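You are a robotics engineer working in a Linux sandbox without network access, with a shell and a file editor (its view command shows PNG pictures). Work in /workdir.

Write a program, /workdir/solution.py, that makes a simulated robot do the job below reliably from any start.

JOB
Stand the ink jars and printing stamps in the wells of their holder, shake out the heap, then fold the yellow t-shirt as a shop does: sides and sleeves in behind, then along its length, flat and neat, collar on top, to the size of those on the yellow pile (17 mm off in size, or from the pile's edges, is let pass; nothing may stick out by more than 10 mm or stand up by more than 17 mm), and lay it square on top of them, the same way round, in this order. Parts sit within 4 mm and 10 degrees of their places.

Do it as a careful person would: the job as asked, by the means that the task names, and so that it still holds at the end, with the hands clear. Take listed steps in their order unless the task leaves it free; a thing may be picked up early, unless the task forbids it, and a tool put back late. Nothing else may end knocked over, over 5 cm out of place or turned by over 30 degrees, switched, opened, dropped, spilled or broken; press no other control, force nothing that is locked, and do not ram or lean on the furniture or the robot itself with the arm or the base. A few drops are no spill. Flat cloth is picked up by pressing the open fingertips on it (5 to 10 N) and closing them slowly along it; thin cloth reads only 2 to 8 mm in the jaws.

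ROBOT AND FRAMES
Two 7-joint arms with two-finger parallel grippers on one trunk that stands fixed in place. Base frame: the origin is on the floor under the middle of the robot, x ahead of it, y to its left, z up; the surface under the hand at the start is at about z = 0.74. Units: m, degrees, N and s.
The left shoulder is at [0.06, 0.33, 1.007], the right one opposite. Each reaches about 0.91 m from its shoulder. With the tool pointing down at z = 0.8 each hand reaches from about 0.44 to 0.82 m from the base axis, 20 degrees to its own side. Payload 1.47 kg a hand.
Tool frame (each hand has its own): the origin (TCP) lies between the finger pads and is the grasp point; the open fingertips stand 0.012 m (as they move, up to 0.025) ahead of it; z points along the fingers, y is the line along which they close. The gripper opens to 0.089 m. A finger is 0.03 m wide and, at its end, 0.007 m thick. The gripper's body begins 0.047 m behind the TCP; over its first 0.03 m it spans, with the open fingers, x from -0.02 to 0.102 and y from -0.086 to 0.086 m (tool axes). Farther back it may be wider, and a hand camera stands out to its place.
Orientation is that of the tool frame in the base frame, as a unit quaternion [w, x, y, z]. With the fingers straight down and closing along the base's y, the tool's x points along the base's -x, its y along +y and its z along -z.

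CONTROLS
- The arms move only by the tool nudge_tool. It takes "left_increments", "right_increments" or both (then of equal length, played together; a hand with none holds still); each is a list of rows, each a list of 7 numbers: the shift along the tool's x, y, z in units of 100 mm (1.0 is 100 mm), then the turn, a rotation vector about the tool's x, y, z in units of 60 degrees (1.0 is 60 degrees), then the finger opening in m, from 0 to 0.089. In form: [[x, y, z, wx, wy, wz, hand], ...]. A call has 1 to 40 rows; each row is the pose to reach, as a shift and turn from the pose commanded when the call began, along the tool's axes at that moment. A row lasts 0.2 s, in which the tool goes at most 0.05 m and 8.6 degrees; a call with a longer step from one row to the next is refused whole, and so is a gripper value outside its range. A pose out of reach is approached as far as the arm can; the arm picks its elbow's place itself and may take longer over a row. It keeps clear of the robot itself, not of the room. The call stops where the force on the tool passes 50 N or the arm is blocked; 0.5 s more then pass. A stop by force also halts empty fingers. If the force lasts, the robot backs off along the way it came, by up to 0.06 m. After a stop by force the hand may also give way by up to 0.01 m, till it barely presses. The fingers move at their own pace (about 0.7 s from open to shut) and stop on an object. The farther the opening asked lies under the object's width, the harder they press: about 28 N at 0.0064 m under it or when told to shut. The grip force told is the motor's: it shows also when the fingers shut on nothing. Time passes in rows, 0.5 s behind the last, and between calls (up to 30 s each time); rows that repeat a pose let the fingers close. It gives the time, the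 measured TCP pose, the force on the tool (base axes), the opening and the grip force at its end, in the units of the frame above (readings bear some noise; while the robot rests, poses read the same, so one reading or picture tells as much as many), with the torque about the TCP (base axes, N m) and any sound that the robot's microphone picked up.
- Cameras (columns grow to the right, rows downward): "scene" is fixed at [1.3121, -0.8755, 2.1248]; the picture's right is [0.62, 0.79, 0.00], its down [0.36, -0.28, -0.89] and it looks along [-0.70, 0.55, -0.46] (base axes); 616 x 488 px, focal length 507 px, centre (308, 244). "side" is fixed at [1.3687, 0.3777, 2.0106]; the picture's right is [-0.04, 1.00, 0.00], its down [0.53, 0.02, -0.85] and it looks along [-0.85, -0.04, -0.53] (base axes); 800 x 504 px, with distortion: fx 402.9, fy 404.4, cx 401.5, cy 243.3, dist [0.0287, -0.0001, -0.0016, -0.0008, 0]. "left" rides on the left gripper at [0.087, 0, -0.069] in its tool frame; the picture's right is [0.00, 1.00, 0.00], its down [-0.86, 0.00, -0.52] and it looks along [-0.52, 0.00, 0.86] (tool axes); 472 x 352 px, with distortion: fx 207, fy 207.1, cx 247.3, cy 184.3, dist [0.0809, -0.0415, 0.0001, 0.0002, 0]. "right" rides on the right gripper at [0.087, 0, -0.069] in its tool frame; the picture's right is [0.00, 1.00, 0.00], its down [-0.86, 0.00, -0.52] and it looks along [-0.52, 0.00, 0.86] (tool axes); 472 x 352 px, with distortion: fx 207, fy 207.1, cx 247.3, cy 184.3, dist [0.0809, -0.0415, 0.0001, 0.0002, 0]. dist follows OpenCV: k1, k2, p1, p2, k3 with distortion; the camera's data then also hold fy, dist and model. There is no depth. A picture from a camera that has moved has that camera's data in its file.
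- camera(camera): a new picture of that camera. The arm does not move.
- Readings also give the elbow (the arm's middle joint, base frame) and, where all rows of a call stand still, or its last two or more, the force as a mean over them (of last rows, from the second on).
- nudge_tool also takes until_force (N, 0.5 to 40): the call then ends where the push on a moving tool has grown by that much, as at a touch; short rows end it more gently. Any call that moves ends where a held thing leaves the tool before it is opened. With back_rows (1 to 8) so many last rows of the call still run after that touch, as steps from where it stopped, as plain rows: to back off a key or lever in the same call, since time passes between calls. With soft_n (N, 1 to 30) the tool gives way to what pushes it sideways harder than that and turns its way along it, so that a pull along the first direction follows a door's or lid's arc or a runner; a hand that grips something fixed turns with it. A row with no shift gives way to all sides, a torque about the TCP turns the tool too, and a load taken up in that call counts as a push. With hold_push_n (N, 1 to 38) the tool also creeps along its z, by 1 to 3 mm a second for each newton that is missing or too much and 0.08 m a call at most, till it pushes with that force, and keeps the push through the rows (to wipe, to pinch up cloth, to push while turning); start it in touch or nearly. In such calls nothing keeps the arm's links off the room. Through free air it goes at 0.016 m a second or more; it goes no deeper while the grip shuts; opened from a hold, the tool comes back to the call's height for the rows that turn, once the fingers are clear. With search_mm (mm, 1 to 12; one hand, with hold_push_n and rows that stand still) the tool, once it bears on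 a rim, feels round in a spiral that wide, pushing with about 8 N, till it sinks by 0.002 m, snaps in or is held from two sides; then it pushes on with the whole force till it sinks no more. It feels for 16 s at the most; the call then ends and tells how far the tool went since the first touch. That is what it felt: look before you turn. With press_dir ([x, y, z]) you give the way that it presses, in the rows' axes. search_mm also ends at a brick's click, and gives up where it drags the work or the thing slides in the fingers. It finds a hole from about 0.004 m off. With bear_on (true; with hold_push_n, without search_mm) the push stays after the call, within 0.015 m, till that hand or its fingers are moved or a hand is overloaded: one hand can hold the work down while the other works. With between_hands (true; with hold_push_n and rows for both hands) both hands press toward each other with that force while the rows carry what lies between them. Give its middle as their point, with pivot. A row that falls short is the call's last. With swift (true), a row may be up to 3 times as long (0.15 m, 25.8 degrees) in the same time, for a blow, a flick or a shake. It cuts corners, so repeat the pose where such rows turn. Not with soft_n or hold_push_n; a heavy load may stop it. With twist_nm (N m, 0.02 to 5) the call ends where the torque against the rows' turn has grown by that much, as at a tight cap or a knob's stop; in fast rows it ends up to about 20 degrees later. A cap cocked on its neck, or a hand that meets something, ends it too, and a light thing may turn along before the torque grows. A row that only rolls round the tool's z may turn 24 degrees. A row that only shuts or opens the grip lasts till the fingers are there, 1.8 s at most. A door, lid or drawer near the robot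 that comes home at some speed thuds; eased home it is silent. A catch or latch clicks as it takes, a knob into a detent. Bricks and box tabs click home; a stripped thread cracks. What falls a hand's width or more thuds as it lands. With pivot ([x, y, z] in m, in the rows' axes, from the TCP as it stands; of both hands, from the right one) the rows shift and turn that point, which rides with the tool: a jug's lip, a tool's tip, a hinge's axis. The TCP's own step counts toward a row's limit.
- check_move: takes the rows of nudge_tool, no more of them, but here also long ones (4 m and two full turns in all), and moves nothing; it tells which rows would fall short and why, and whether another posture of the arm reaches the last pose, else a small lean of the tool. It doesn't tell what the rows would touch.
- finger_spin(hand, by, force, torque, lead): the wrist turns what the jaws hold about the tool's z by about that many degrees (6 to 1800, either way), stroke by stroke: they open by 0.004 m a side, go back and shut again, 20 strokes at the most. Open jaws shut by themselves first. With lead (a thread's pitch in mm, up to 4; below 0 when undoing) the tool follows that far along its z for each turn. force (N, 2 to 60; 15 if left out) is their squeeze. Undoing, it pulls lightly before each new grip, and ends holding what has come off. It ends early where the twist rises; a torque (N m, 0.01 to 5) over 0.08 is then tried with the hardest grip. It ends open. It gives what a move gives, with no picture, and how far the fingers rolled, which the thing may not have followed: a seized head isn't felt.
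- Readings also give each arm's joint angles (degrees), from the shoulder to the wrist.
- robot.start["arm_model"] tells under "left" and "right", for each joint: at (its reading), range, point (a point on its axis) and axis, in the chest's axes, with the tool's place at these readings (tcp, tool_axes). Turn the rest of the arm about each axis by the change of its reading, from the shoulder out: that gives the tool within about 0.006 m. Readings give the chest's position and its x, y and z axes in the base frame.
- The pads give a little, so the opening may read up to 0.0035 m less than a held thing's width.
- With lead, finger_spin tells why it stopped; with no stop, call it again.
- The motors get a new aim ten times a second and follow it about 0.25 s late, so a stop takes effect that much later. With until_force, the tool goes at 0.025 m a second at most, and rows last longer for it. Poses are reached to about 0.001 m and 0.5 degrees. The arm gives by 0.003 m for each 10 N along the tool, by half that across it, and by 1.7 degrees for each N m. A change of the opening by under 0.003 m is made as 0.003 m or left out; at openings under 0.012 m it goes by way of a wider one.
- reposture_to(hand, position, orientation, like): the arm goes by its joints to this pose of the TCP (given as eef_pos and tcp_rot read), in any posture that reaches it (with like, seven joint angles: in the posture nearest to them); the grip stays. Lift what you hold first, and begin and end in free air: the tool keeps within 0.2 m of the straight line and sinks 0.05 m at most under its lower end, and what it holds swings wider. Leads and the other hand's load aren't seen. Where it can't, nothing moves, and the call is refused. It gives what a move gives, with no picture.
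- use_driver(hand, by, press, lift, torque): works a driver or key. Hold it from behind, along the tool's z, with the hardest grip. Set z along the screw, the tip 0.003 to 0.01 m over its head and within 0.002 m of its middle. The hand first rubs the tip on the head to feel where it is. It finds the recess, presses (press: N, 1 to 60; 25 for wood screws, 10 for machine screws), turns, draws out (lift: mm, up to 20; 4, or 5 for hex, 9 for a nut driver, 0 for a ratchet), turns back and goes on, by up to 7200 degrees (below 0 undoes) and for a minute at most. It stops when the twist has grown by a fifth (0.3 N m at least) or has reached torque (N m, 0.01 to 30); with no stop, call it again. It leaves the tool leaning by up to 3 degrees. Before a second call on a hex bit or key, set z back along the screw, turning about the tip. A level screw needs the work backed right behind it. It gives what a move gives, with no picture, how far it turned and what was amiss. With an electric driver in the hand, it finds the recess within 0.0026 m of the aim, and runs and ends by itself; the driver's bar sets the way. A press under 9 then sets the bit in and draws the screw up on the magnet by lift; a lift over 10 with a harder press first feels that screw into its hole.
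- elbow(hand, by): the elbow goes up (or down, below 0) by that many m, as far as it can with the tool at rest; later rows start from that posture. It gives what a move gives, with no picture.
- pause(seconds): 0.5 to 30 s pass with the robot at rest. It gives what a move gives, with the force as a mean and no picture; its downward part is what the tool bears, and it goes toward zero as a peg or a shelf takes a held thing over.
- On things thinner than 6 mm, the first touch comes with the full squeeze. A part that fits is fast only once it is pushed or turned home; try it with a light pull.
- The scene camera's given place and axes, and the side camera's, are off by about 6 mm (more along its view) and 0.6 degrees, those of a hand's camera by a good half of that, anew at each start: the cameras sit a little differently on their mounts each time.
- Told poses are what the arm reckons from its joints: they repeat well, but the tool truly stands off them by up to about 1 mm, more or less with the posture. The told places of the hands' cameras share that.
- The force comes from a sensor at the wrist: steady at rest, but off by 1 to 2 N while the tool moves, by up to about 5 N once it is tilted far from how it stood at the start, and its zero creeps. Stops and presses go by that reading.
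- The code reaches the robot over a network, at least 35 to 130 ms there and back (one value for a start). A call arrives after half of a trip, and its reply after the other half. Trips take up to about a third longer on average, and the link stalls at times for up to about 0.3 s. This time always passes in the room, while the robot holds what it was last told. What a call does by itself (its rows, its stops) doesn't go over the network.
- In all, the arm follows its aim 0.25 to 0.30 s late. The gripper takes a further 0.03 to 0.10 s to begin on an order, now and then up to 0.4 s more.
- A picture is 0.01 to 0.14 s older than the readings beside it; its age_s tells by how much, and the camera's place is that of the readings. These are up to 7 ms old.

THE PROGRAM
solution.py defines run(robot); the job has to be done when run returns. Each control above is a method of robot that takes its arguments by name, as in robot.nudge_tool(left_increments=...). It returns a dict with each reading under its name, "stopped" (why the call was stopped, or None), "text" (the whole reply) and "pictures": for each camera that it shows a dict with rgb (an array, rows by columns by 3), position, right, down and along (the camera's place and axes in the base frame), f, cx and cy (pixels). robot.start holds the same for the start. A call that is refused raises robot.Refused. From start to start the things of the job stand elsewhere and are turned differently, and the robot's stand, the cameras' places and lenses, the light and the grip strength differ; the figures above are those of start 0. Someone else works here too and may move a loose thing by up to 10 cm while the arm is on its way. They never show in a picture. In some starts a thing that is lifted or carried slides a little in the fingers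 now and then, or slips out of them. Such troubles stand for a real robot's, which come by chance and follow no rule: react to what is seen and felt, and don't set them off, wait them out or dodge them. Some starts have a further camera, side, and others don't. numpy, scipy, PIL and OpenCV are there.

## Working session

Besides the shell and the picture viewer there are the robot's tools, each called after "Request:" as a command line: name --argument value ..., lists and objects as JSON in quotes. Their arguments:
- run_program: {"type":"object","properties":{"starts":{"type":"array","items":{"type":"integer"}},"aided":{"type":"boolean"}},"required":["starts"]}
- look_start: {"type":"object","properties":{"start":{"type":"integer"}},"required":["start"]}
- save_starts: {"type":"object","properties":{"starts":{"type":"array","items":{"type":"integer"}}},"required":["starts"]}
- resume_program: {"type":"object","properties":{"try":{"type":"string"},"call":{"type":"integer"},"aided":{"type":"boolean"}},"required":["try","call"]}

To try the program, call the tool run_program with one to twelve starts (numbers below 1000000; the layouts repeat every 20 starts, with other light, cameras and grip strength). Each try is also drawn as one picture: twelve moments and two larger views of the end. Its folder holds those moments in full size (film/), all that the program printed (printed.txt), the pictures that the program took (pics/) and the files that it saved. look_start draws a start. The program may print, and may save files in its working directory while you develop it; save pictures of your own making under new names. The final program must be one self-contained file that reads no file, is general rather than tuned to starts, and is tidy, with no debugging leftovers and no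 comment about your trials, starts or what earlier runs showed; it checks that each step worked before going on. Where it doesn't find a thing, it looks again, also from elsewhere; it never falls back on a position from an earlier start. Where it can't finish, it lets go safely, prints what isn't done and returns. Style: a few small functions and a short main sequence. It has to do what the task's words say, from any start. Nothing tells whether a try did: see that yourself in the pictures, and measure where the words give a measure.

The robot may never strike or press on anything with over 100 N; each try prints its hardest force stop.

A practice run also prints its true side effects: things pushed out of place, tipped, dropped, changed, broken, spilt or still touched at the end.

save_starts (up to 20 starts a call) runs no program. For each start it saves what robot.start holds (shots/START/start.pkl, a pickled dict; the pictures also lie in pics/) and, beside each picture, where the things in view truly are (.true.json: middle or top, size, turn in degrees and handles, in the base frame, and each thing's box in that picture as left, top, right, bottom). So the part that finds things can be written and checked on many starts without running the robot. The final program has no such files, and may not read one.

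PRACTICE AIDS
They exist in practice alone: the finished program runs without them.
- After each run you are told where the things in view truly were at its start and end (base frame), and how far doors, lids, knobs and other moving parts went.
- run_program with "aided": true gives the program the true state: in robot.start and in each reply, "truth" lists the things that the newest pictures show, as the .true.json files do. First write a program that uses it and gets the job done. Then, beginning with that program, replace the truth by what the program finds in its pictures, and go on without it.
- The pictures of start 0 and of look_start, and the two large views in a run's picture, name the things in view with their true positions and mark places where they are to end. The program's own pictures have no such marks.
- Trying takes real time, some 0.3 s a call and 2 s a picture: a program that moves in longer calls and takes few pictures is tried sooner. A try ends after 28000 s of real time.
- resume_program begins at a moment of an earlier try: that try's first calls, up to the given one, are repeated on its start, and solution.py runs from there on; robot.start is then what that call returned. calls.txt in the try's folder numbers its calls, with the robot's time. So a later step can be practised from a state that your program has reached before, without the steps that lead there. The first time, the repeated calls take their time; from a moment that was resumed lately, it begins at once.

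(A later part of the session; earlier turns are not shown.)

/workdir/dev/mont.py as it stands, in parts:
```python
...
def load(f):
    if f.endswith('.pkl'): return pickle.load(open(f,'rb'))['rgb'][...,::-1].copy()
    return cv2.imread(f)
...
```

```bash
cd /workdir; PAT='shot*pile*' Z=0.79 K=3 X='(0.3,0.8)' Y='(-0.25,0.25)' python3 dev/omont.py v/a.png 0.9 runs/006_start{0,1,2,3,4,5,6,7,8,9,10,11}; for i in 0 1 2 3 4 5 6 7 8 9 10 11; do echo == $i; grep -E "strip|packet|SHORT|Error|Refused|stretched|left the|force|block" runs/006_start$i/log.txt | cut -c1-170; done
```

```text
== 0
[6 nudge 21s t=14.1 row 6 (left hand): the force on the tool changed by as much as w] L[0.255,-0.041,0.768] g0.0395 F[-0.4,-0.1,1.7] q[62,11,-8,153,-38,-5,34] R[0.377,-0.
[7 nudge 13s t=15.2 row 3 (right hand): the force on the tool changed by as much as ] R[0.377,-0.242,0.768] g0.0399 F[-0.2,-0.9,1.1] q[-15,5,23,150,28,37,42]
[10 nudge 50s t=31.2 row 25 (left hand): the force on the tool changed by as much as ] L[0.434,0.057,1.134] g0.0021 F[0.0,-2.9,-0.1] q[31,-1,5,91,0,90,-23] R[0.436,-0.458
stretched to 0.5070788750310334
[16 nudge 11s t=46.9 row 6 (left hand): the force on the tool changed by as much as w] L[0.528,-0.073,0.769] g0.0347 F[-0.2,0.1,1.1] q[33,39,6,98,10,37,-66] R[0.496,-0.36
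[17 nudge 6s t=48.0 row 2 (right hand): the force on the tool changed by as much as ] L[0.528,-0.073,0.769] g0.0347 F[-0.1,0.0,1.0] q[33,39,6,98,10,37,-66] R[0.496,-0.366
[18 nudge 6s t=49.0 row 2 (right hand): the force on the tool changed by as much as ] L[0.528,-0.073,0.769] g0.0347 F[-0.2,-0.3,1.2] q[33,39,6,98,10,37,-66] R[0.496,-0.36
[26 nudge 11s t=73.5 row 6 (left hand): the force on the tool changed by as much as w] L[0.42,0.053,0.77] g0.0353 F[-0.2,0.2,2.1] q[25,18,12,132,-6,31,14] R[0.677,-0.018,
[27 nudge 9s t=74.7 row 3 (right hand): the force on the tool changed by as much as ] R[0.678,-0.018,0.768] g0.0343 F[-0.2,0.3,1.4] q[14,61,24,60,-23,63,65]
[28 nudge 8s t=75.8 row 3 (right hand): the force on the tool changed by as much as ] R[0.678,-0.018,0.768] g0.0343 F[-0.3,-0.2,1.8] q[14,62,24,59,-23,63,65]
[35 nudge 12s t=92.5 row 6 (right hand): the force on the tool changed by as much as ] L[0.275,-0.222,0.768] g0.0347 F[0.0,0.1,1.4] q[50,41,23,97,-20,47,53] R[0.478,-0.41
strip -0.09929409321447129 0.10189204186147882 -0.00813311683995141 0.3955505027339596
[42 nudge 11s t=109.1 row 7 (right hand): the force on the tool changed by as much as ] R[0.341,-0.074,0.768] g0.0399 F[-0.3,0.5,2.4] q[16,8,25,148,-8,25,-14]
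packet 0.1834238562980084 0.23927473360205795
[49 nudge 18s t=127.4 row 11 (right hand): the force on the tool changed by as much as] R[0.474,-0.147,0.769] g0.0595 F[-0.3,0.1,2.0] q[2,18,21,132,-13,31,152]
== 1
[6 nudge 21s t=13.8 row 7 (left hand): the force on the tool changed by as much as w] L[0.258,-0.039,0.768] g0.0395 F[-0.3,0.2,0.9] q[62,11,-9,152,-44,-5,40] R[0.38,-0.23
[7 nudge 15s t=15.0 row 2 (left hand): the force on the tool changed by as much as w] L[0.258,-0.039,0.768] g0.04 F[-0.4,0.9,1.4] q[62,11,-9,152,-44,-5,40]
[10 nudge 53s t=30.1 row 23 (right hand): the force on the tool changed by as much as] L[0.435,0.05,1.135] g0.0027 F[-0.1,-2.8,-0.4] q[29,-1,8,90,0,90,-22] R[0.436,-0.451
stretched to 0.4929852229238444
[16 nudge 11s t=45.6 row 6 (right hand): the force on the tool changed by as much as ] L[0.518,-0.089,0.768] g0.0348 F[0.1,-0.2,0.7] q[32,40,9,98,7,36,-60] R[0.498,-0.377
[17 nudge 6s t=46.6 row 3 (left hand): the force on the tool changed by as much as w] L[0.518,-0.089,0.768] g0.0348 F[0.2,-0.2,1.6] q[32,39,9,98,7,36,-60] R[0.498,-0.377,
[25 nudge 12s t=69.7 row 6 (left hand): the force on the tool changed by as much as w] L[0.402,0.051,0.769] g0.0348 F[0.1,-0.2,2.1] q[22,16,16,135,-9,30,19] R[0.639,-0.03
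[26 nudge 7s t=70.7 row 2 (right hand): the force on the tool changed by as much as ] R[0.639,-0.038,0.768] g0.0352 F[0.2,-0.1,1.5] q[21,49,8,79,-7,53,57]
[33 nudge 10s t=85.9 row 6 (left hand): the force on the tool changed by as much as w] L[0.279,-0.199,0.768] g0.0348 F[0.4,-0.3,1.3] q[44,38,26,103,-23,44,56] R[0.492,-0.
[34 nudge 6s t=86.9 row 2 (right hand): the force on the tool changed by as much as ] R[0.492,-0.402,0.767] g0.0355 F[0.5,0.5,1.5] q[-2,15,-7,136,4,29,14]
strip -0.08097461051327468 0.09360724570651248 -0.012921987298057006 0.4080749784807595
[41 nudge 11s t=102.4 row 7 (right hand): the force on the tool changed by as much as ] L[0.358,-0.001,0.771] g0.0405 F[-0.1,-0.3,0.0] q[12,17,31,138,14,24,93] R[0.298,-0
[42 nudge 7s t=103.5 row 3 (left hand): the force on the tool changed by as much as w] L[0.358,-0.0,0.769] g0.0405 F[-0.1,-0.7,1.5] q[13,17,31,138,14,23,93]
   SHORT left 0.011 0 [ 0.684 -0.161  0.873]
   SHORT left 0.564 68 [0.36 0.28 1.05]
   SHORT right 0.225 64 [ 0.55 -0.22  1.1 ]
packet 0.19324255703536194 0.2257176073851688
[49 nudge 16s t=121.7 row 12 (right hand): the force on the tool changed by as much as] R[0.499,-0.139,0.766] g0.0605 F[-1.0,0.3,1.5] q[85,45,-65,123,56,50,102]
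Refused: row 1 steps farther than a row can; nothing moved
== 2
[6 nudge 22s t=13.9 row 6 (left hand): the force on the tool changed by as much as w] L[0.264,-0.042,0.768] g0.04 F[0.1,0.4,0.7] q[52,12,1,151,-46,-3,40] R[0.383,-0.237,0
[7 nudge 15s t=15.0 row 2 (left hand): the force on the tool changed by as much as w] L[0.264,-0.042,0.768] g0.0397 F[0.1,0.3,0.3] q[52,12,1,151,-46,-3,41] R[0.384,-0.237
[8 nudge 13s t=16.0 row 2 (left hand): the force on the tool changed by as much as w] L[0.264,-0.042,0.768] g0.0397 F[0.6,-0.2,-0.1] q[54,12,-1,151,-48,-3,42] R[0.384,-0.
[9 nudge 30s t=18.6 row 4 (left hand): the force on the tool passed its limit at 50 ] L[0.264,-0.042,0.769] g0.0035 F[0.2,0.0,0.7] q[53,12,-1,151,-48,-3,42] R[0.383,-0.23
[11 nudge 48s t=27.0 row 24 (left hand): the force on the tool changed by as much as ] L[0.436,0.057,1.135] g0.0032 F[-0.2,-2.6,-0.5] q[18,-1,17,90,0,91,-23] R[0.435,-0.4
stretched to 0.5048685440465214
[17 nudge 15s t=42.5 row 6 (right hand): the force on the tool changed by as much as ] L[0.523,-0.042,0.768] g0.0351 F[0.6,0.2,0.4] q[23,36,15,107,1,31,-50] R[0.556,-0.33
[18 nudge 9s t=43.5 row 2 (left hand): the force on the tool changed by as much as w] L[0.524,-0.042,0.768] g0.0351 F[0.4,0.0,0.6] q[23,36,15,107,1,31,-50] R[0.556,-0.336
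[19 nudge 6s t=44.7 row 3 (left hand): the force on the tool changed by as much as w] L[0.524,-0.042,0.768] g0.0351 F[0.5,-0.2,0.6] q[23,36,15,107,1,31,-50]
[27 nudge 10s t=72.4 row 6 (left hand): the force on the tool changed by as much as w] L[0.397,0.056,0.767] g0.0351 F[0.4,0.0,1.5] q[16,16,22,136,-12,29,20] R[0.68,-0.039
[28 nudge 7s t=73.5 row 2 (right hand): the force on the tool changed by as much as ] R[0.68,-0.039,0.767] g0.0348 F[0.0,0.2,1.2] q[22,58,5,63,-5,60,55]
[35 nudge 9s t=90.3 row 6 (right hand): the force on the tool changed by as much as ] L[0.259,-0.205,0.768] g0.0345 F[0.3,0.1,1.3] q[52,37,20,103,-18,44,53] R[0.472,-0.40
strip -0.0837644854081641 0.09750402332804432 -0.008373649072944704 0.413960093671257
[42 nudge 11s t=105.7 row 7 (left hand): the force on the tool changed by as much as w] L[0.357,0.002,0.771] g0.0403 F[0.7,0.8,2.1] q[-75,-31,118,133,64,46,57] R[0.29,-0.
packet 0.18667117473982733 0.21311812219998055
[49 nudge 16s t=126.5 row 12 (right hand): the force on the tool changed by as much as] R[0.505,-0.156,0.767] g0.06 F[-0.8,-0.1,2.5] q[33,21,-11,127,8,32,-47]
== 3
[6 nudge 20s t=14.0 row 7 (left hand): the force on the tool changed by as much as w] L[0.257,-0.042,0.768] g0.0405 F[-0.9,0.8,1.9] q[54,11,-1,151,-49,-3,44] R[0.377,-0.2
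[7 nudge 13s t=15.0 row 2 (right hand): the force on the tool changed by as much as ] R[0.377,-0.24,0.768] g0.0401 F[0.3,-0.1,0.4] q[-20,5,28,150,27,37,43]
[8 nudge 13s t=16.1 row 2 (right hand): the force on the tool changed by as much as ] R[0.377,-0.24,0.768] g0.0401 F[-0.1,-0.1,0.2] q[-20,5,28,150,27,37,43]
[11 nudge 48s t=31.5 row 25 (right hand): the force on the tool changed by as much as] L[0.435,0.057,1.134] g0.0029 F[0.0,-2.9,-0.3] q[23,-1,13,91,1,90,-23] R[0.436,-0.45
stretched to 0.5078882134037135
[17 nudge 10s t=47.7 row 6 (right hand): the force on the tool changed by as much as ] L[0.505,-0.086,0.769] g0.0355 F[0.0,0.0,1.5] q[29,38,14,103,2,33,-50] R[0.518,-0.37
[18 nudge 6s t=48.7 row 2 (right hand): the force on the tool changed by as much as ] R[0.519,-0.369,0.769] g0.0352 F[-0.1,-0.2,0.9] q[-28,21,19,128,8,35,71]
[19 nudge 6s t=49.8 row 3 (right hand): the force on the tool changed by as much as ] R[0.519,-0.369,0.769] g0.0352 F[-0.4,0.1,1.1] q[-28,21,19,128,8,35,71]
[27 nudge 11s t=78.9 row 6 (left hand): the force on the tool changed by as much as w] L[0.399,0.055,0.769] g0.0348 F[0.5,-0.1,1.8] q[18,16,21,136,-12,30,19] R[0.64,-0.03
[34 nudge 11s t=96.0 row 6 (left hand): the force on the tool changed by as much as w] L[0.257,-0.207,0.768] g0.0355 F[0.0,0.4,1.6] q[54,36,18,103,-16,43,52] R[0.47,-0.41
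strip -0.09691137654078541 0.10045275206978595 -0.01665129012339588 0.4089335941756243
[41 nudge 9s t=111.6 row 7 (right hand): the force on the tool changed by as much as ] R[0.314,-0.06,0.768] g0.0395 F[-0.1,0.4,1.7] q[11,7,34,149,-10,25,-8]
packet 0.19355000792677018 0.23165053287225484
[48 nudge 18s t=128.2 row 12 (right hand): the force on the tool changed by as much as] R[0.477,-0.144,0.765] g0.0597 F[-0.6,0.0,1.9] q[8,19,16,132,-10,30,-30]
   SHORT right 0.006 1 [ 0.497 -0.155  0.764]
== 4
[6 nudge 18s t=14.4 row 6 (left hand): the force on the tool changed by as much as w] L[0.256,-0.042,0.768] g0.0403 F[-0.3,0.5,0.5] q[60,11,-6,152,-42,-3,40] R[0.382,-0.2
[7 nudge 10s t=15.5 row 2 (left hand): the force on the tool changed by as much as w] L[0.257,-0.042,0.768] g0.0403 F[0.1,0.9,1.3] q[63,11,-9,152,-44,-4,42] R[0.382,-0.23
[8 nudge 9s t=16.5 row 2 (right hand): the force on the tool changed by as much as ] R[0.382,-0.237,0.768] g0.0395 F[0.5,0.2,0.4] q[3,6,5,149,30,38,40]
[11 nudge 54s t=32.6 row 24 (left hand): the force on the tool changed by as much as ] L[0.435,0.053,1.135] g0.0042 F[-0.1,-2.9,-0.5] q[34,-1,3,90,0,91,-21] R[0.436,-0.45
stretched to 0.4984452741792573
[17 nudge 18s t=48.9 row 7 (left hand): the force on the tool changed by as much as w] L[0.53,-0.042,0.768] g0.035 F[0.0,0.1,0.9] q[34,36,3,104,13,34,-62] R[0.544,-0.339,
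[18 nudge 7s t=50.0 row 3 (left hand): the force on the tool changed by as much as w] L[0.53,-0.042,0.768] g0.035 F[-0.1,0.3,1.1] q[33,36,3,104,14,34,-62]
[19 nudge 7s t=51.0 row 2 (left hand): the force on the tool changed by as much as w] L[0.53,-0.042,0.768] g0.035 F[0.1,0.1,0.7] q[33,36,4,104,14,33,-63]
[27 nudge 11s t=75.3 row 6 (left hand): the force on the tool changed by as much as w] L[0.403,0.058,0.768] g0.035 F[0.1,-0.1,1.4] q[29,15,9,136,-5,29,14] R[0.679,-0.018,
[28 nudge 6s t=76.4 row 2 (left hand): the force on the tool changed by as much as w] L[0.403,0.058,0.768] g0.035 F[0.2,0.1,2.1] q[29,15,9,136,-5,29,14] R[0.679,-0.017,0.
[35 nudge 11s t=92.9 row 6 (left hand): the force on the tool changed by as much as w] L[0.262,-0.211,0.767] g0.0353 F[0.4,0.3,1.3] q[51,38,22,101,-19,44,54] R[0.468,-0.4
[36 nudge 7s t=93.9 row 2 (left hand): the force on the tool changed by as much as w] L[0.262,-0.212,0.767] g0.0353 F[0.1,0.1,1.3] q[51,38,21,101,-19,44,54]
[37 nudge 7s t=95.0 row 2 (left hand): the force on the tool changed by as much as w] L[0.262,-0.212,0.767] g0.0353 F[0.2,0.2,1.6] q[51,38,22,101,-19,44,54]
strip -0.08882077430611106 0.09391041458406485 -0.017191815690904874 0.4014920770138405
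[44 nudge 13s t=110.7 row 7 (right hand): the force on the tool changed by as much as ] L[0.351,0.003,0.77] g0.0403 F[-0.5,0.1,1.7] q[16,16,28,139,18,24,89] R[0.285,-0.12
   SHORT left 0.025 0 [ 0.67  -0.163  0.873]
   SHORT right 0.019 0 [ 0.607 -0.296  0.872]
   SHORT left 0.566 66 [0.36 0.28 1.05]
   SHORT right 0.241 63 [ 0.55 -0.22  1.1 ]
packet 0.18370189307895107 0.22416354053866747
   SHORT right 0.012 4 [ 0.639 -0.235  0.802]
   SHORT right 0.022 3 [ 0.621 -0.231  0.783]
[54 nudge 17s t=127.2 row 2 (left hand): the arm was blocked (hand on the other arm); ] L[0.656,-0.14,0.778] g0.0889 F[2.3,3.5,-2.1] q[30,82,18,21,2,70,96] R[0.64,-0.238,
   SHORT right 0.012 1 [ 0.64  -0.646  0.815]
   SHORT left 0.551 68 [0.36 0.28 1.05]
   SHORT right 0.205 65 [ 0.566 -0.623  1.1  ]
== 5
[6 nudge 20s t=14.2 row 6 (right hand): the force on the tool changed by as much as ] L[0.26,-0.049,0.768] g0.04 F[0.0,0.2,0.0] q[62,12,-6,151,-35,-4,33] R[0.377,-0.239,0
[7 nudge 15s t=15.3 row 2 (right hand): the force on the tool changed by as much as ] L[0.26,-0.049,0.768] g0.04 F[0.3,0.1,0.0] q[62,12,-6,151,-35,-4,33] R[0.377,-0.239,0
[8 nudge 13s t=16.4 row 2 (right hand): the force on the tool changed by as much as ] L[0.26,-0.049,0.768] g0.04 F[0.1,0.2,-0.1] q[62,12,-6,151,-35,-4,33] R[0.377,-0.239,
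[11 nudge 48s t=32.0 row 22 (right hand): the force on the tool changed by as much as] L[0.435,0.052,1.134] g0.0032 F[0.1,-2.4,-0.7] q[30,0,6,90,0,91,-22] R[0.435,-0.452,
stretched to 0.4966106146032745
[17 nudge 9s t=48.1 row 6 (right hand): the force on the tool changed by as much as ] L[0.529,-0.062,0.769] g0.0355 F[-0.2,0.1,0.2] q[32,38,6,99,10,37,-68] R[0.494,-0.355
[18 nudge 6s t=49.2 row 2 (right hand): the force on the tool changed by as much as ] L[0.529,-0.062,0.769] g0.0355 F[0.1,0.1,0.2] q[31,38,7,99,10,37,-69] R[0.494,-0.355,
[19 nudge 5s t=50.3 row 2 (left hand): the force on the tool changed by as much as w] L[0.53,-0.062,0.769] g0.0355 F[0.0,0.3,0.3] q[31,38,7,99,10,37,-69] R[0.494,-0.355,0
[27 nudge 12s t=74.2 row 6 (left hand): the force on the tool changed by as much as w] L[0.407,0.037,0.769] g0.0352 F[0.2,0.1,1.2] q[25,18,15,132,-9,31,19] R[0.632,-0.054
[28 nudge 9s t=75.3 row 3 (right hand): the force on the tool changed by as much as ] R[0.633,-0.054,0.768] g0.0352 F[-0.4,-0.1,2.0] q[8,49,23,83,-22,53,66]
[35 nudge 14s t=91.5 row 6 (left hand): the force on the tool changed by as much as w] L[0.273,-0.216,0.768] g0.0348 F[0.1,0.6,0.9] q[47,40,26,99,-23,46,55] R[0.485,-0.40
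[36 nudge 9s t=92.7 row 3 (right hand): the force on the tool changed by as much as ] R[0.485,-0.409,0.767] g0.0348 F[0.3,-0.6,2.2] q[-20,15,9,137,-5,28,20]
strip -0.0964929520108669 0.06310734957799734 -0.012372027206678984 0.39417127930681545
[43 nudge 13s t=109.0 row 6 (left hand): the force on the tool changed by as much as w] L[0.352,-0.037,0.773] g0.04 F[-0.3,0.7,1.6] q[15,20,32,134,9,25,98] R[0.294,-0.144
[44 nudge 9s t=110.2 row 3 (right hand): the force on the tool changed by as much as ] R[0.294,-0.143,0.77] g0.0389 F[0.4,-0.2,2.1] q[62,-9,-18,172,39,3,-57]
   SHORT left 0.016 0 [ 0.649 -0.192  0.873]
   SHORT left 0.573 65 [0.36 0.28 1.05]
   SHORT right 0.221 63 [ 0.55 -0.22  1.1 ]
packet 0.1820631955831712 0.2232411971433229
   SHORT right 0.026 4 [ 0.644 -0.245  0.802]
   SHORT right 0.023 5 [ 0.627 -0.249  0.82 ]
[56 nudge 6s t=127.1 row 2 (left hand): the arm was blocked (hand on the other arm); ] L[0.644,-0.17,0.811] g0.0888 F[0.8,2.3,-1.7] q[31,79,20,22,0,70,99] R[0.647,-0.257,
   SHORT right 0.014 1 [ 0.619 -0.73   0.815]
   SHORT left 0.565 69 [0.36 0.28 1.05]
   SHORT right 0.206 82 [ 0.54  -0.721  1.1  ]
== 6
[6 nudge 18s t=14.0 row 6 (left hand): the force on the tool changed by as much as w] L[0.259,-0.04,0.768] g0.0394 F[-0.5,-0.1,1.6] q[62,11,-7,153,-39,-4,35] R[0.38,-0.23
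[7 nudge 9s t=15.2 row 3 (right hand): the force on the tool changed by as much as ] R[0.38,-0.235,0.768] g0.0394 F[0.4,-0.4,0.6] q[-9,5,17,150,28,37,42]
[8 nudge 11s t=16.4 row 2 (right hand): the force on the tool changed by as much as ] R[0.38,-0.235,0.768] g0.0394 F[0.2,0.2,0.3] q[-9,5,17,150,29,37,42]
[11 nudge 52s t=32.0 row 23 (left hand): the force on the tool changed by as much as ] L[0.434,0.052,1.135] g0.0024 F[-0.1,-2.7,-0.3] q[28,-1,8,90,0,90,-22] R[0.435,-0.45
stretched to 0.4958530570154208
[17 nudge 12s t=48.0 row 6 (right hand): the force on the tool changed by as much as ] L[0.514,-0.09,0.77] g0.0347 F[0.3,-0.5,1.2] q[33,39,9,100,6,34,-56] R[0.508,-0.378,
[25 nudge 14s t=72.0 row 6 (right hand): the force on the tool changed by as much as ] L[0.402,0.064,0.768] g0.0357 F[0.0,0.0,1.7] q[22,15,15,136,-8,29,18] R[0.61,-0.048,
[26 nudge 8s t=73.1 row 2 (left hand): the force on the tool changed by as much as w] L[0.403,0.064,0.768] g0.0357 F[0.0,-0.5,2.2] q[22,15,15,136,-8,29,18]
[33 nudge 11s t=89.9 row 6 (left hand): the force on the tool changed by as much as w] L[0.27,-0.212,0.768] g0.0347 F[0.2,0.3,1.9] q[56,37,14,100,-12,44,51] R[0.49,-0.402
[34 nudge 8s t=91.0 row 2 (right hand): the force on the tool changed by as much as ] R[0.491,-0.402,0.767] g0.0343 F[0.3,0.1,1.7] q[-27,16,16,136,-9,29,22]
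strip -0.08960948895299993 0.09842734609670908 -0.0131623627759862 0.4096641531996573
[41 nudge 9s t=107.8 row 8 (right hand): the force on the tool changed by as much as ] R[0.323,-0.067,0.768] g0.0401 F[-0.1,0.9,2.6] q[24,6,20,149,-5,25,-16]
packet 0.21852494486926508 0.22432939294266904
[48 nudge 20s t=126.1 row 12 (right hand): the force on the tool changed by as much as] R[0.663,-0.207,0.766] g0.0595 F[0.0,0.5,2.2] q[6,43,6,90,-6,48,-49]
== 7
[6 nudge 18s t=13.9 row 6 (left hand): the force on the tool changed by as much as w] L[0.258,-0.046,0.768] g0.0395 F[-0.2,-0.1,0.2] q[61,11,-6,152,-40,-4,38] R[0.383,-0.
[7 nudge 9s t=15.0 row 2 (left hand): the force on the tool changed by as much as w] L[0.258,-0.046,0.768] g0.0395 F[-0.4,0.2,1.1] q[61,11,-6,152,-40,-4,38] R[0.383,-0.24
[8 nudge 9s t=16.0 row 2 (right hand): the force on the tool changed by as much as ] L[0.258,-0.047,0.768] g0.0395 F[-0.6,0.0,1.1] q[61,11,-6,151,-40,-4,38] R[0.383,-0.24
[11 nudge 52s t=31.6 row 24 (left hand): the force on the tool changed by as much as ] L[0.435,0.055,1.135] g0.0039 F[0.0,-3.0,-0.4] q[30,-1,6,91,0,90,-22] R[0.435,-0.455
stretched to 0.5018844939363634
[17 nudge 18s t=48.0 row 7 (right hand): the force on the tool changed by as much as ] L[0.541,-0.037,0.769] g0.0356 F[-0.1,0.2,0.6] q[30,37,5,102,12,36,-67] R[0.529,-0.3
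[18 nudge 11s t=49.2 row 3 (left hand): the force on the tool changed by as much as w] L[0.541,-0.037,0.769] g0.0353 F[0.1,0.0,0.8] q[30,37,5,102,12,36,-67]
[19 nudge 10s t=50.4 row 3 (left hand): the force on the tool changed by as much as w] L[0.541,-0.037,0.769] g0.0353 F[0.3,0.0,1.0] q[30,37,6,102,12,35,-68]
[27 nudge 12s t=76.1 row 6 (left hand): the force on the tool changed by as much as w] L[0.406,0.046,0.768] g0.0356 F[0.2,0.2,1.3] q[26,17,13,134,-7,30,18] R[0.639,-0.068
[28 nudge 8s t=77.2 row 3 (right hand): the force on the tool changed by as much as ] R[0.639,-0.067,0.767] g0.0356 F[-0.4,0.2,2.0] q[3,50,30,82,-28,54,67]
[35 nudge 11s t=92.8 row 6 (right hand): the force on the tool changed by as much as ] L[0.276,-0.209,0.768] g0.0347 F[-0.2,0.1,0.7] q[59,37,10,101,-9,43,47] R[0.473,-0.4
[36 nudge 9s t=93.9 row 3 (left hand): the force on the tool changed by as much as w] L[0.276,-0.209,0.768] g0.0347 F[0.0,0.1,0.9] q[59,37,10,101,-9,43,47]
[37 nudge 7s t=95.0 row 2 (left hand): the force on the tool changed by as much as w] L[0.276,-0.21,0.767] g0.0347 F[0.0,0.3,1.2] q[59,37,10,101,-9,43,47]
strip -0.09651080382841228 0.10331633634619142 -0.018666854021384266 0.39899114925961177
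[44 nudge 14s t=111.9 row 7 (right hand): the force on the tool changed by as much as ] L[0.362,0.003,0.769] g0.04 F[-0.5,0.3,1.1] q[-1,21,43,138,1,24,101] R[0.285,-0.141
packet 0.21026096693636154 0.21500837602948314
[51 nudge 19s t=133.1 row 12 (right hand): the force on the tool changed by as much as] R[0.651,-0.232,0.766] g0.0596 F[-0.6,0.2,2.1] q[-3,40,14,95,-13,46,-45]
== 8
[6 nudge 20s t=13.9 row 7 (left hand): the force on the tool changed by as much as w] L[0.263,-0.043,0.768] g0.0394 F[-0.4,-0.2,0.0] q[66,11,-9,153,-24,-5,24] R[0.386,-0.
[7 nudge 9s t=15.0 row 2 (left hand): the force on the tool changed by as much as w] L[0.262,-0.043,0.767] g0.0401 F[-0.5,0.2,1.2] q[66,11,-9,153,-24,-5,24] R[0.386,-0.23
[8 nudge 10s t=16.0 row 2 (left hand): the force on the tool changed by as much as w] L[0.262,-0.043,0.767] g0.0394 F[-0.1,-0.2,0.5] q[66,11,-9,153,-24,-5,24] R[0.385,-0.
[11 nudge 56s t=31.7 row 23 (left hand): the force on the tool changed by as much as ] L[0.434,0.054,1.135] g0.0031 F[-0.2,-2.8,-0.5] q[44,-1,-7,90,0,91,-21] R[0.436,-0.4
stretched to 0.5004450221252512
[17 nudge 9s t=49.0 row 7 (right hand): the force on the tool changed by as much as ] L[0.533,-0.041,0.768] g0.0343 F[-0.1,-0.5,1.0] q[40,36,-5,103,21,35,-68] R[0.541,-0.
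[18 nudge 6s t=50.0 row 2 (left hand): the force on the tool changed by as much as w] L[0.533,-0.041,0.768] g0.0343 F[-0.2,-0.5,0.8] q[40,36,-4,103,21,36,-69] R[0.541,-0.
[19 nudge 6s t=51.1 row 2 (left hand): the force on the tool changed by as much as w] L[0.533,-0.041,0.768] g0.0343 F[-0.2,-0.2,0.9] q[40,36,-4,103,21,35,-69] R[0.542,-0.
[27 nudge 12s t=84.0 row 7 (left hand): the force on the tool changed by as much as w] L[0.398,0.059,0.767] g0.0357 F[0.0,0.0,1.4] q[40,15,-2,137,1,28,10] R[0.684,-0.018,
[28 nudge 6s t=85.2 row 3 (right hand): the force on the tool changed by as much as ] R[0.683,-0.018,0.768] g0.0354 F[-0.1,0.2,1.4] q[27,54,3,70,-16,50,66]
[29 nudge 7s t=86.5 row 3 (right hand): the force on the tool changed by as much as ] R[0.683,-0.018,0.768] g0.0354 F[-0.4,-0.3,1.3] q[27,54,3,70,-16,50,66]
[36 nudge 14s t=102.7 row 6 (right hand): the force on the tool changed by as much as ] L[0.257,-0.209,0.767] g0.0343 F[-0.2,-0.1,0.9] q[60,36,11,103,-9,42,48] R[0.48,-0.
[37 nudge 7s t=103.8 row 2 (right hand): the force on the tool changed by as much as ] R[0.48,-0.403,0.767] g0.0354 F[-0.1,-0.5,1.8] q[3,14,-12,138,6,28,13]
strip -0.09315653261001611 0.09443804246545658 -0.005720128963000473 0.4185501908400847
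[44 nudge 12s t=120.3 row 7 (right hand): the force on the tool changed by as much as ] L[0.354,-0.006,0.77] g0.0394 F[0.1,-0.6,0.8] q[30,16,15,137,25,25,85] R[0.286,-0.1
packet 0.18030484634605173 0.20862923040140233
[51 nudge 19s t=137.0 row 11 (right hand): the force on the tool changed by as much as] R[0.548,-0.283,0.77] g0.0598 F[0.0,0.3,2.7] q[45,29,-40,123,30,38,12]
== 9
[6 nudge 19s t=14.1 row 6 (left hand): the force on the tool changed by as much as w] L[0.258,-0.038,0.768] g0.04 F[0.7,0.8,1.7] q[54,11,-2,151,-56,-3,51] R[0.385,-0.231,
[7 nudge 9s t=15.2 row 3 (right hand): the force on the tool changed by as much as ] R[0.384,-0.232,0.768] g0.0403 F[0.2,-0.1,0.5] q[-8,6,16,148,28,38,42]
[8 nudge 10s t=16.3 row 2 (right hand): the force on the tool changed by as much as ] R[0.384,-0.232,0.768] g0.0403 F[0.2,-0.4,0.7] q[-8,6,16,148,28,37,42]
[11 nudge 79s t=31.0 row 19 (right hand): the force on the tool changed by as much as] L[0.436,0.029,1.134] g0.0036 F[-0.7,-2.6,-0.1] q[27,2,12,87,0,91,-18] R[0.436,-0.42
stretched to 0.44940108964786574
[17 nudge 10s t=46.8 row 6 (right hand): the force on the tool changed by as much as ] L[0.532,-0.077,0.768] g0.0346 F[0.1,0.3,0.7] q[30,40,9,97,7,37,-61] R[0.516,-0.375,
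[18 nudge 7s t=47.9 row 3 (right hand): the force on the tool changed by as much as ] L[0.531,-0.077,0.768] g0.0346 F[0.4,0.1,0.0] q[30,40,10,97,7,36,-61] R[0.516,-0.375,
[19 nudge 8s t=49.0 row 3 (right hand): the force on the tool changed by as much as ] L[0.531,-0.077,0.768] g0.0346 F[-0.2,0.2,0.0] q[30,40,9,98,6,36,-61] R[0.516,-0.375,
[27 nudge 10s t=72.0 row 6 (left hand): the force on the tool changed by as much as w] L[0.395,0.05,0.768] g0.0356 F[-0.1,-0.4,1.5] q[21,16,18,136,-10,29,20] R[0.679,-0.0
[28 nudge 6s t=73.1 row 2 (right hand): the force on the tool changed by as much as ] L[0.395,0.05,0.768] g0.0356 F[-0.3,0.4,1.8] q[21,16,18,136,-10,29,20] R[0.679,-0.016
[29 nudge 7s t=74.2 row 3 (right hand): the force on the tool changed by as much as ] R[0.68,-0.015,0.769] g0.0353 F[0.0,-0.4,1.0] q[28,54,2,71,-16,50,66]
[36 nudge 13s t=90.3 row 6 (right hand): the force on the tool changed by as much as ] L[0.261,-0.206,0.768] g0.0349 F[-0.3,0.2,0.9] q[46,38,27,102,-24,45,57] R[0.472,-0.
[37 nudge 7s t=91.4 row 2 (right hand): the force on the tool changed by as much as ] L[0.261,-0.206,0.768] g0.0349 F[-0.2,-0.1,0.7] q[46,38,27,103,-24,45,57] R[0.472,-0.
[38 nudge 8s t=92.6 row 3 (left hand): the force on the tool changed by as much as w] L[0.261,-0.206,0.767] g0.0349 F[-0.4,0.0,1.4] q[46,38,27,103,-24,45,57]
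strip -0.08750515227246422 0.103717320498448 -0.013404709111266865 0.4114672277979468
[45 nudge 12s t=107.7 row 7 (right hand): the force on the tool changed by as much as ] R[0.314,-0.069,0.768] g0.04 F[-0.2,0.0,1.2] q[45,4,1,151,0,24,-17]
packet 0.18123302674517863 0.23133613812606774
[52 nudge 23s t=123.9 row 11 (right hand): the force on the tool changed by as much as] R[0.536,-0.27,0.772] g0.0601 F[-0.5,-0.3,2.7] q[23,21,-16,126,10,34,28]
== 10
[6 nudge 20s t=13.8 row 7 (right hand): the force on the tool changed by as much as ] L[0.257,-0.047,0.768] g0.04 F[-0.7,0.0,0.8] q[61,12,-6,151,-41,-3,40] R[0.384,-0.243
[7 nudge 12s t=14.7 row 2 (left hand): the force on the tool changed by as much as w] L[0.257,-0.047,0.768] g0.0403 F[-1.2,0.7,2.4] q[61,12,-6,151,-41,-3,40] R[0.384,-0.2
[8 nudge 10s t=15.7 row 2 (right hand): the force on the tool changed by as much as ] R[0.384,-0.243,0.767] g0.04 F[0.0,-0.2,0.7] q[-17,6,24,149,26,38,42]
[11 nudge 54s t=31.1 row 23 (right hand): the force on the tool changed by as much as] L[0.435,0.055,1.135] g0.004 F[0.0,-2.7,-0.1] q[32,-1,5,90,0,91,-21] R[0.435,-0.454,
stretched to 0.5004368137023307
[17 nudge 9s t=46.4 row 6 (left hand): the force on the tool changed by as much as w] L[0.539,-0.034,0.768] g0.0347 F[-0.1,0.1,1.1] q[31,36,4,103,13,35,-67] R[0.531,-0.33
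[18 nudge 7s t=47.4 row 2 (left hand): the force on the tool changed by as much as w] L[0.539,-0.034,0.768] g0.0347 F[-0.3,0.1,1.2] q[31,36,4,103,13,35,-67] R[0.531,-0.33
[19 nudge 6s t=48.4 row 2 (right hand): the force on the tool changed by as much as ] L[0.538,-0.034,0.768] g0.0347 F[-0.4,-0.2,0.9] q[31,36,4,103,13,35,-68] R[0.53,-0.33
[27 nudge 10s t=71.5 row 6 (left hand): the force on the tool changed by as much as w] L[0.413,0.05,0.767] g0.0347 F[0.1,0.1,1.2] q[27,17,11,133,-6,30,13] R[0.681,-0.057,
[28 nudge 8s t=72.7 row 3 (right hand): the force on the tool changed by as much as ] R[0.681,-0.056,0.766] g0.0347 F[0.1,-0.1,1.2] q[10,59,24,65,-24,61,65]
[35 nudge 12s t=89.6 row 6 (right hand): the force on the tool changed by as much as ] L[0.266,-0.214,0.768] g0.0347 F[0.0,0.1,1.5] q[60,37,10,100,-9,44,46] R[0.465,-0.41
strip -0.09594279380100611 0.09580642285945673 -0.012805981873237188 0.40841982792739845
[42 nudge 13s t=107.4 row 6 (left hand): the force on the tool changed by as much as w] L[0.366,-0.0,0.77] g0.0397 F[0.0,0.1,1.8] q[2,21,40,136,4,25,96] R[0.291,-0.136,0.
   SHORT left 0.587 65 [0.36 0.28 1.05]
   SHORT right 0.232 61 [ 0.55 -0.22  1.1 ]
packet 0.182937492401835 0.21891404092382993
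[49 nudge 21s t=123.0 row 11 (right hand): the force on the tool changed by as much as] R[0.55,-0.283,0.77] g0.0601 F[-0.4,0.3,2.7] q[6,22,-1,124,1,34,34]
   SHORT left 0.549 62 [0.36 0.28 1.05]
   SHORT right 0.182 19 [ 0.615 -0.7    1.1  ]
== 11
[6 nudge 17s t=13.4 row 6 (left hand): the force on the tool changed by as much as w] L[0.253,-0.043,0.768] g0.0396 F[-0.7,0.3,1.0] q[60,11,-6,152,-44,-4,41] R[0.375,-0.2
[7 nudge 9s t=14.4 row 2 (right hand): the force on the tool changed by as much as ] L[0.253,-0.043,0.768] g0.0396 F[-0.8,0.7,1.3] q[60,11,-6,152,-44,-4,41] R[0.376,-0.23
[8 nudge 6s t=15.5 row 2 (left hand): the force on the tool changed by as much as w] L[0.253,-0.043,0.768] g0.0396 F[-0.6,0.7,1.4] q[60,11,-6,152,-44,-4,41] R[0.376,-0.23
[11 nudge 55s t=31.0 row 24 (right hand): the force on the tool changed by as much as] L[0.435,0.057,1.135] g0.0021 F[-0.1,-2.5,-0.4] q[31,-1,5,90,0,91,-22] R[0.436,-0.45
stretched to 0.5059696459718198
[17 nudge 19s t=46.5 row 6 (right hand): the force on the tool changed by as much as ] L[0.53,-0.076,0.769] g0.0348 F[0.2,0.0,1.7] q[33,40,6,97,10,38,-65] R[0.507,-0.363,
[18 nudge 8s t=47.5 row 2 (right hand): the force on the tool changed by as much as ] R[0.507,-0.363,0.769] g0.0348 F[0.2,0.0,0.8] q[2,18,-10,132,27,34,-115]
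[19 nudge 6s t=48.5 row 2 (right hand): the force on the tool changed by as much as ] R[0.507,-0.364,0.769] g0.0348 F[-0.2,-0.1,0.9] q[2,18,-10,132,27,35,-115]
[27 nudge 11s t=71.4 row 5 (right hand): the force on the tool changed by as much as ] L[0.396,0.046,0.769] g0.0348 F[0.1,-0.2,0.7] q[26,16,14,135,-8,30,20] R[0.635,-0.04
[28 nudge 8s t=72.5 row 2 (left hand): the force on the tool changed by as much as w] L[0.396,0.045,0.769] g0.0348 F[-0.2,0.2,1.9] q[26,16,14,135,-8,30,20]
[35 nudge 10s t=88.8 row 6 (left hand): the force on the tool changed by as much as w] L[0.275,-0.202,0.767] g0.0357 F[0.1,0.2,1.4] q[58,36,11,102,-10,43,48] R[0.498,-0.4
strip -0.09421900968939734 0.09614523143190959 -0.01284878969249064 0.4137865461010112
[42 nudge 11s t=104.9 row 6 (right hand): the force on the tool changed by as much as ] L[0.354,-0.003,0.77] g0.0405 F[0.4,0.1,1.8] q[-3,21,45,139,-2,22,105] R[0.287,-0.1
[43 nudge 9s t=106.0 row 3 (left hand): the force on the tool changed by as much as w] L[0.355,-0.003,0.769] g0.0399 F[0.0,0.4,3.6] q[-3,21,45,139,-1,22,105]
   SHORT left 0.578 68 [0.36 0.28 1.05]
   SHORT right 0.232 64 [ 0.55 -0.22  1.1 ]
packet 0.1919283557022695 0.2252073135313191
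[50 nudge 16s t=121.8 row 11 (right hand): the force on the tool changed by as much as] R[0.552,-0.281,0.769] g0.0603 F[-0.7,0.1,2.6] q[10,23,-5,123,4,34,29]
   SHORT right 0.007 0 [ 0.592 -0.85   0.93 ]
```

View /workdir/v/a.png

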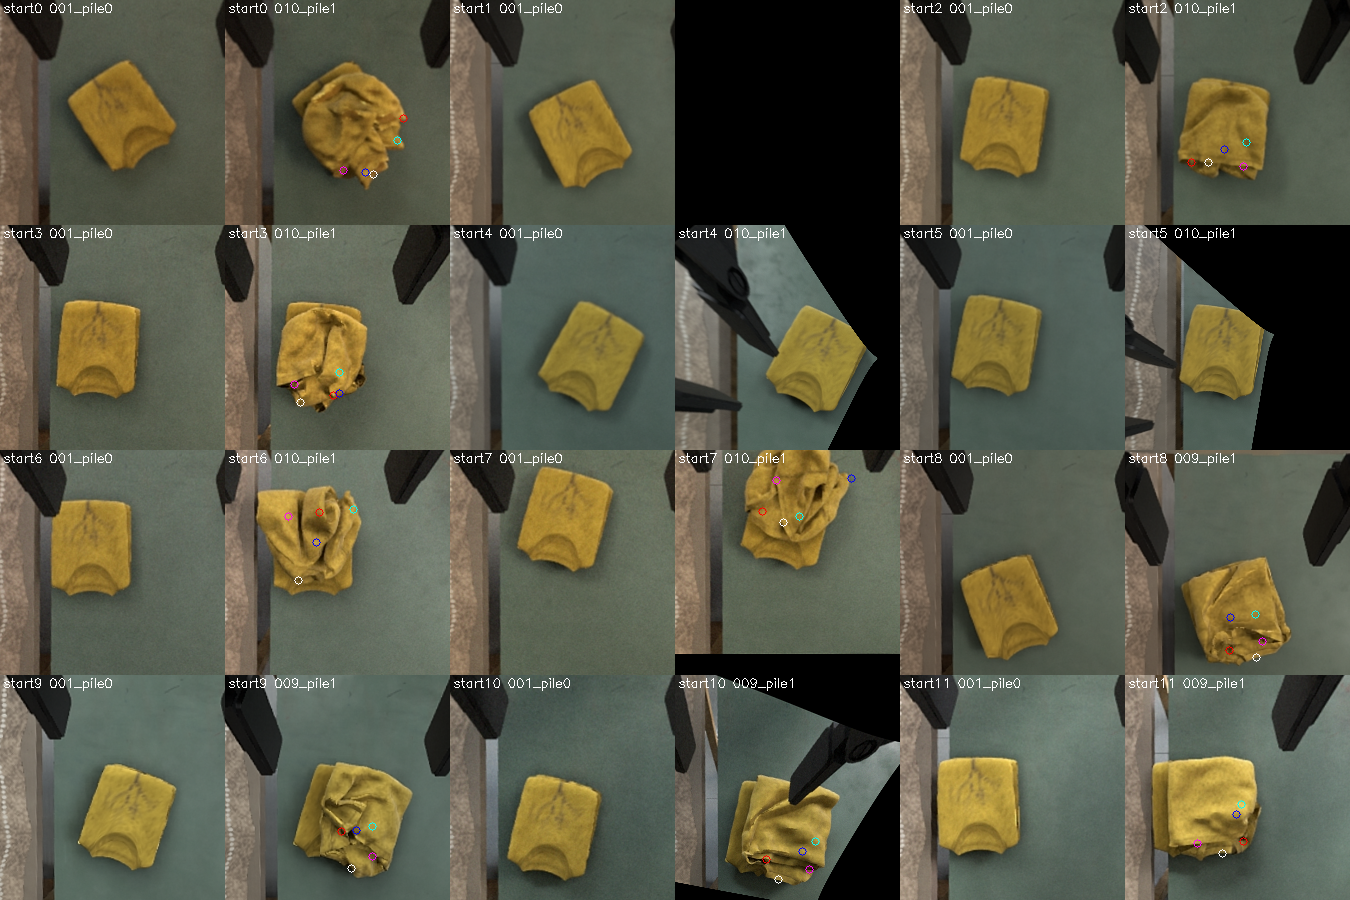

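```bash
cd /workdir; python3 - <<'E'
import pickle,glob
for i in range(12):
    s=[]
    for f in sorted(glob.glob(f'runs/006_start{i}/shot*.pkl')):
        p=pickle.load(open(f,'rb'))
        if 'truth' in p and 'raw' not in f: s.append(f.split('_')[-1][:-4]+':%.3f/%.2f'%(p['truth']['top_z'],p['truth']['lies_open']))
    print(i,' '.join(s))
print(pickle.load(open('runs/006_start11/shot_009_pile1.pkl','rb'))['truth'])
E
ls runs/006_start11; PAT='shot*_[BSL]' X='(0.2,0.8)' Y='(-0.52,0.1)' python3 dev/omont.py v/a.png 1.15 runs/006_start{2,8,9}
```

```text
0 pile0:0.851/0.21 heap:0.851/0.21 A:0.771/0.68 B:0.764/0.89 S:0.773/0.71 S:0.774/0.50 L:0.813/0.31 pile1:0.839/0.28
1 pile0:0.851/0.21 heap:0.851/0.21 A:0.771/0.66 B:0.771/0.88 S:0.782/0.76 S:0.782/0.54 L:0.789/0.32
2 pile0:0.851/0.21 heap:0.851/0.21 A:0.771/0.71 B:0.773/0.93 S:0.773/0.76 S:0.777/0.54 L:0.783/0.30 pile1:0.832/0.24
3 pile0:0.851/0.21 heap:0.851/0.21 A:0.773/0.67 B:0.766/0.94 S:0.781/0.80 S:0.788/0.57 L:0.797/0.32 pile1:0.848/0.23
4 pile0:0.851/0.21 heap:0.851/0.21 A:0.771/0.70 B:0.767/0.92 S:0.767/0.77 S:0.774/0.53 L:0.787/0.29 pile1:0.787/0.29
5 pile0:0.851/0.21 heap:0.851/0.21 A:0.770/0.68 B:0.773/0.85 S:0.784/0.69 S:0.783/0.49 L:0.800/0.29 pile1:0.800/0.29
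6 pile0:0.851/0.21 heap:0.851/0.21 A:0.770/0.66 B:0.770/0.88 S:0.770/0.78 S:0.774/0.56 L:0.817/0.33 pile1:0.855/0.26
7 pile0:0.851/0.21 heap:0.851/0.21 A:0.766/0.69 B:0.769/0.85 S:0.781/0.73 S:0.786/0.56 L:0.786/0.31 pile1:0.846/0.26
8 pile0:0.851/0.21 heap:0.851/0.21 A:0.778/0.70 B:0.763/0.96 S:0.772/0.75 S:0.772/0.54 L:0.787/0.28 pile1:0.830/0.28
9 pile0:0.851/0.21 heap:0.851/0.21 A:0.778/0.67 B:0.765/0.93 S:0.770/0.74 S:0.786/0.54 L:0.798/0.31 pile1:0.827/0.28
10 pile0:0.851/0.21 heap:0.851/0.21 A:0.770/0.69 B:0.774/0.90 S:0.780/0.75 S:0.776/0.54 L:0.785/0.30 pile1:0.830/0.28
11 pile0:0.851/0.21 heap:0.851/0.21 A:0.768/0.68 B:0.774/0.88 S:0.786/0.74 S:0.782/0.55 L:0.796/0.30 pile1:0.813/0.29
{'name': 'yellow t-shirt', 'centre': [0.583, -0.725, 0.783], 'corners': [[0.5, -0.831, 0.795], [0.679, -0.829, 0.8], [0.683, -0.643, 0.75], [0.486, -0.646, 0.761]], 'top_z': 0.813, 'own_corners': [[0.67, -0.667, 0.775], [0.674, -0.769, 0.798], [0.609, -0.683, 0.783], [0.588, -0.671, 0.782]], 'lies_open': 0.29, 'neck': [0.696, -0.713, 0.783]}
calls.txt
film
film.png
log.txt
pics
printed.txt
shot_001_pile0.pkl
shot_002_heap.pkl
shot_003_A.pkl
shot_004_B.pkl
shot_005_S.pkl
shot_006_S.pkl
shot_007_L.pkl
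shot_008_raw.pkl
shot_009_pile1.pkl
shot_010_raw.pkl
solution.py
```

View /workdir/v/a.png

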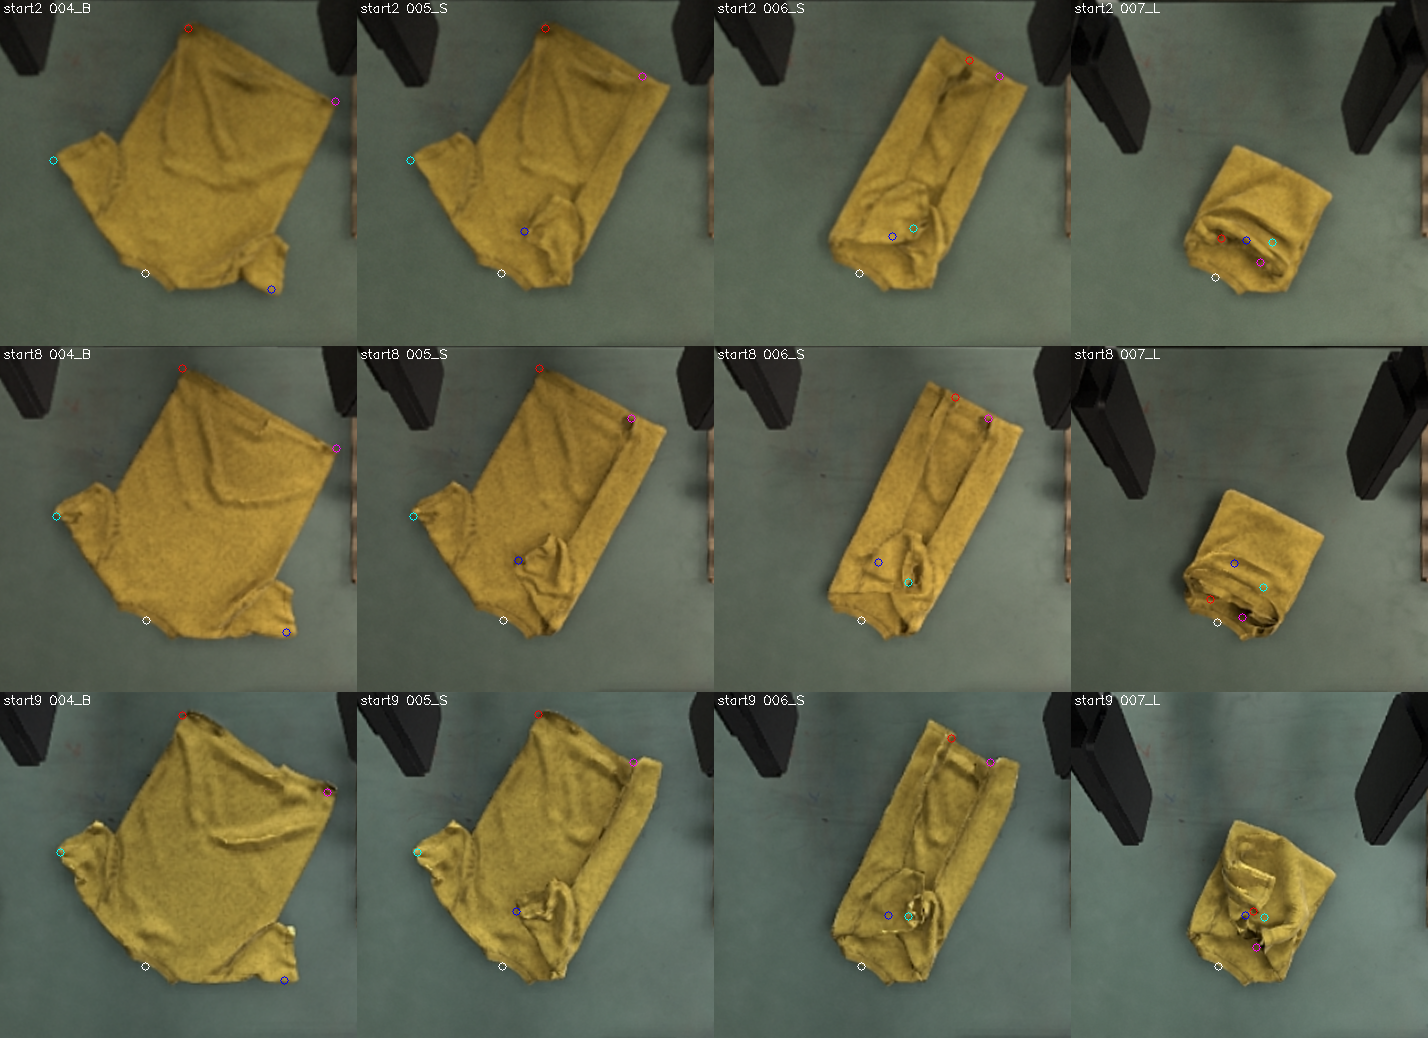

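```bash
cd /workdir; PAT='shot*_[AB]' K=3 X='(0.2,0.82)' Y='(-0.52,0.1)' python3 dev/omont.py v/a.png 0.85 runs/006_start{0,1,3,5,6,11,2,4,7,8,9,10}
```

```text
(no output)
```

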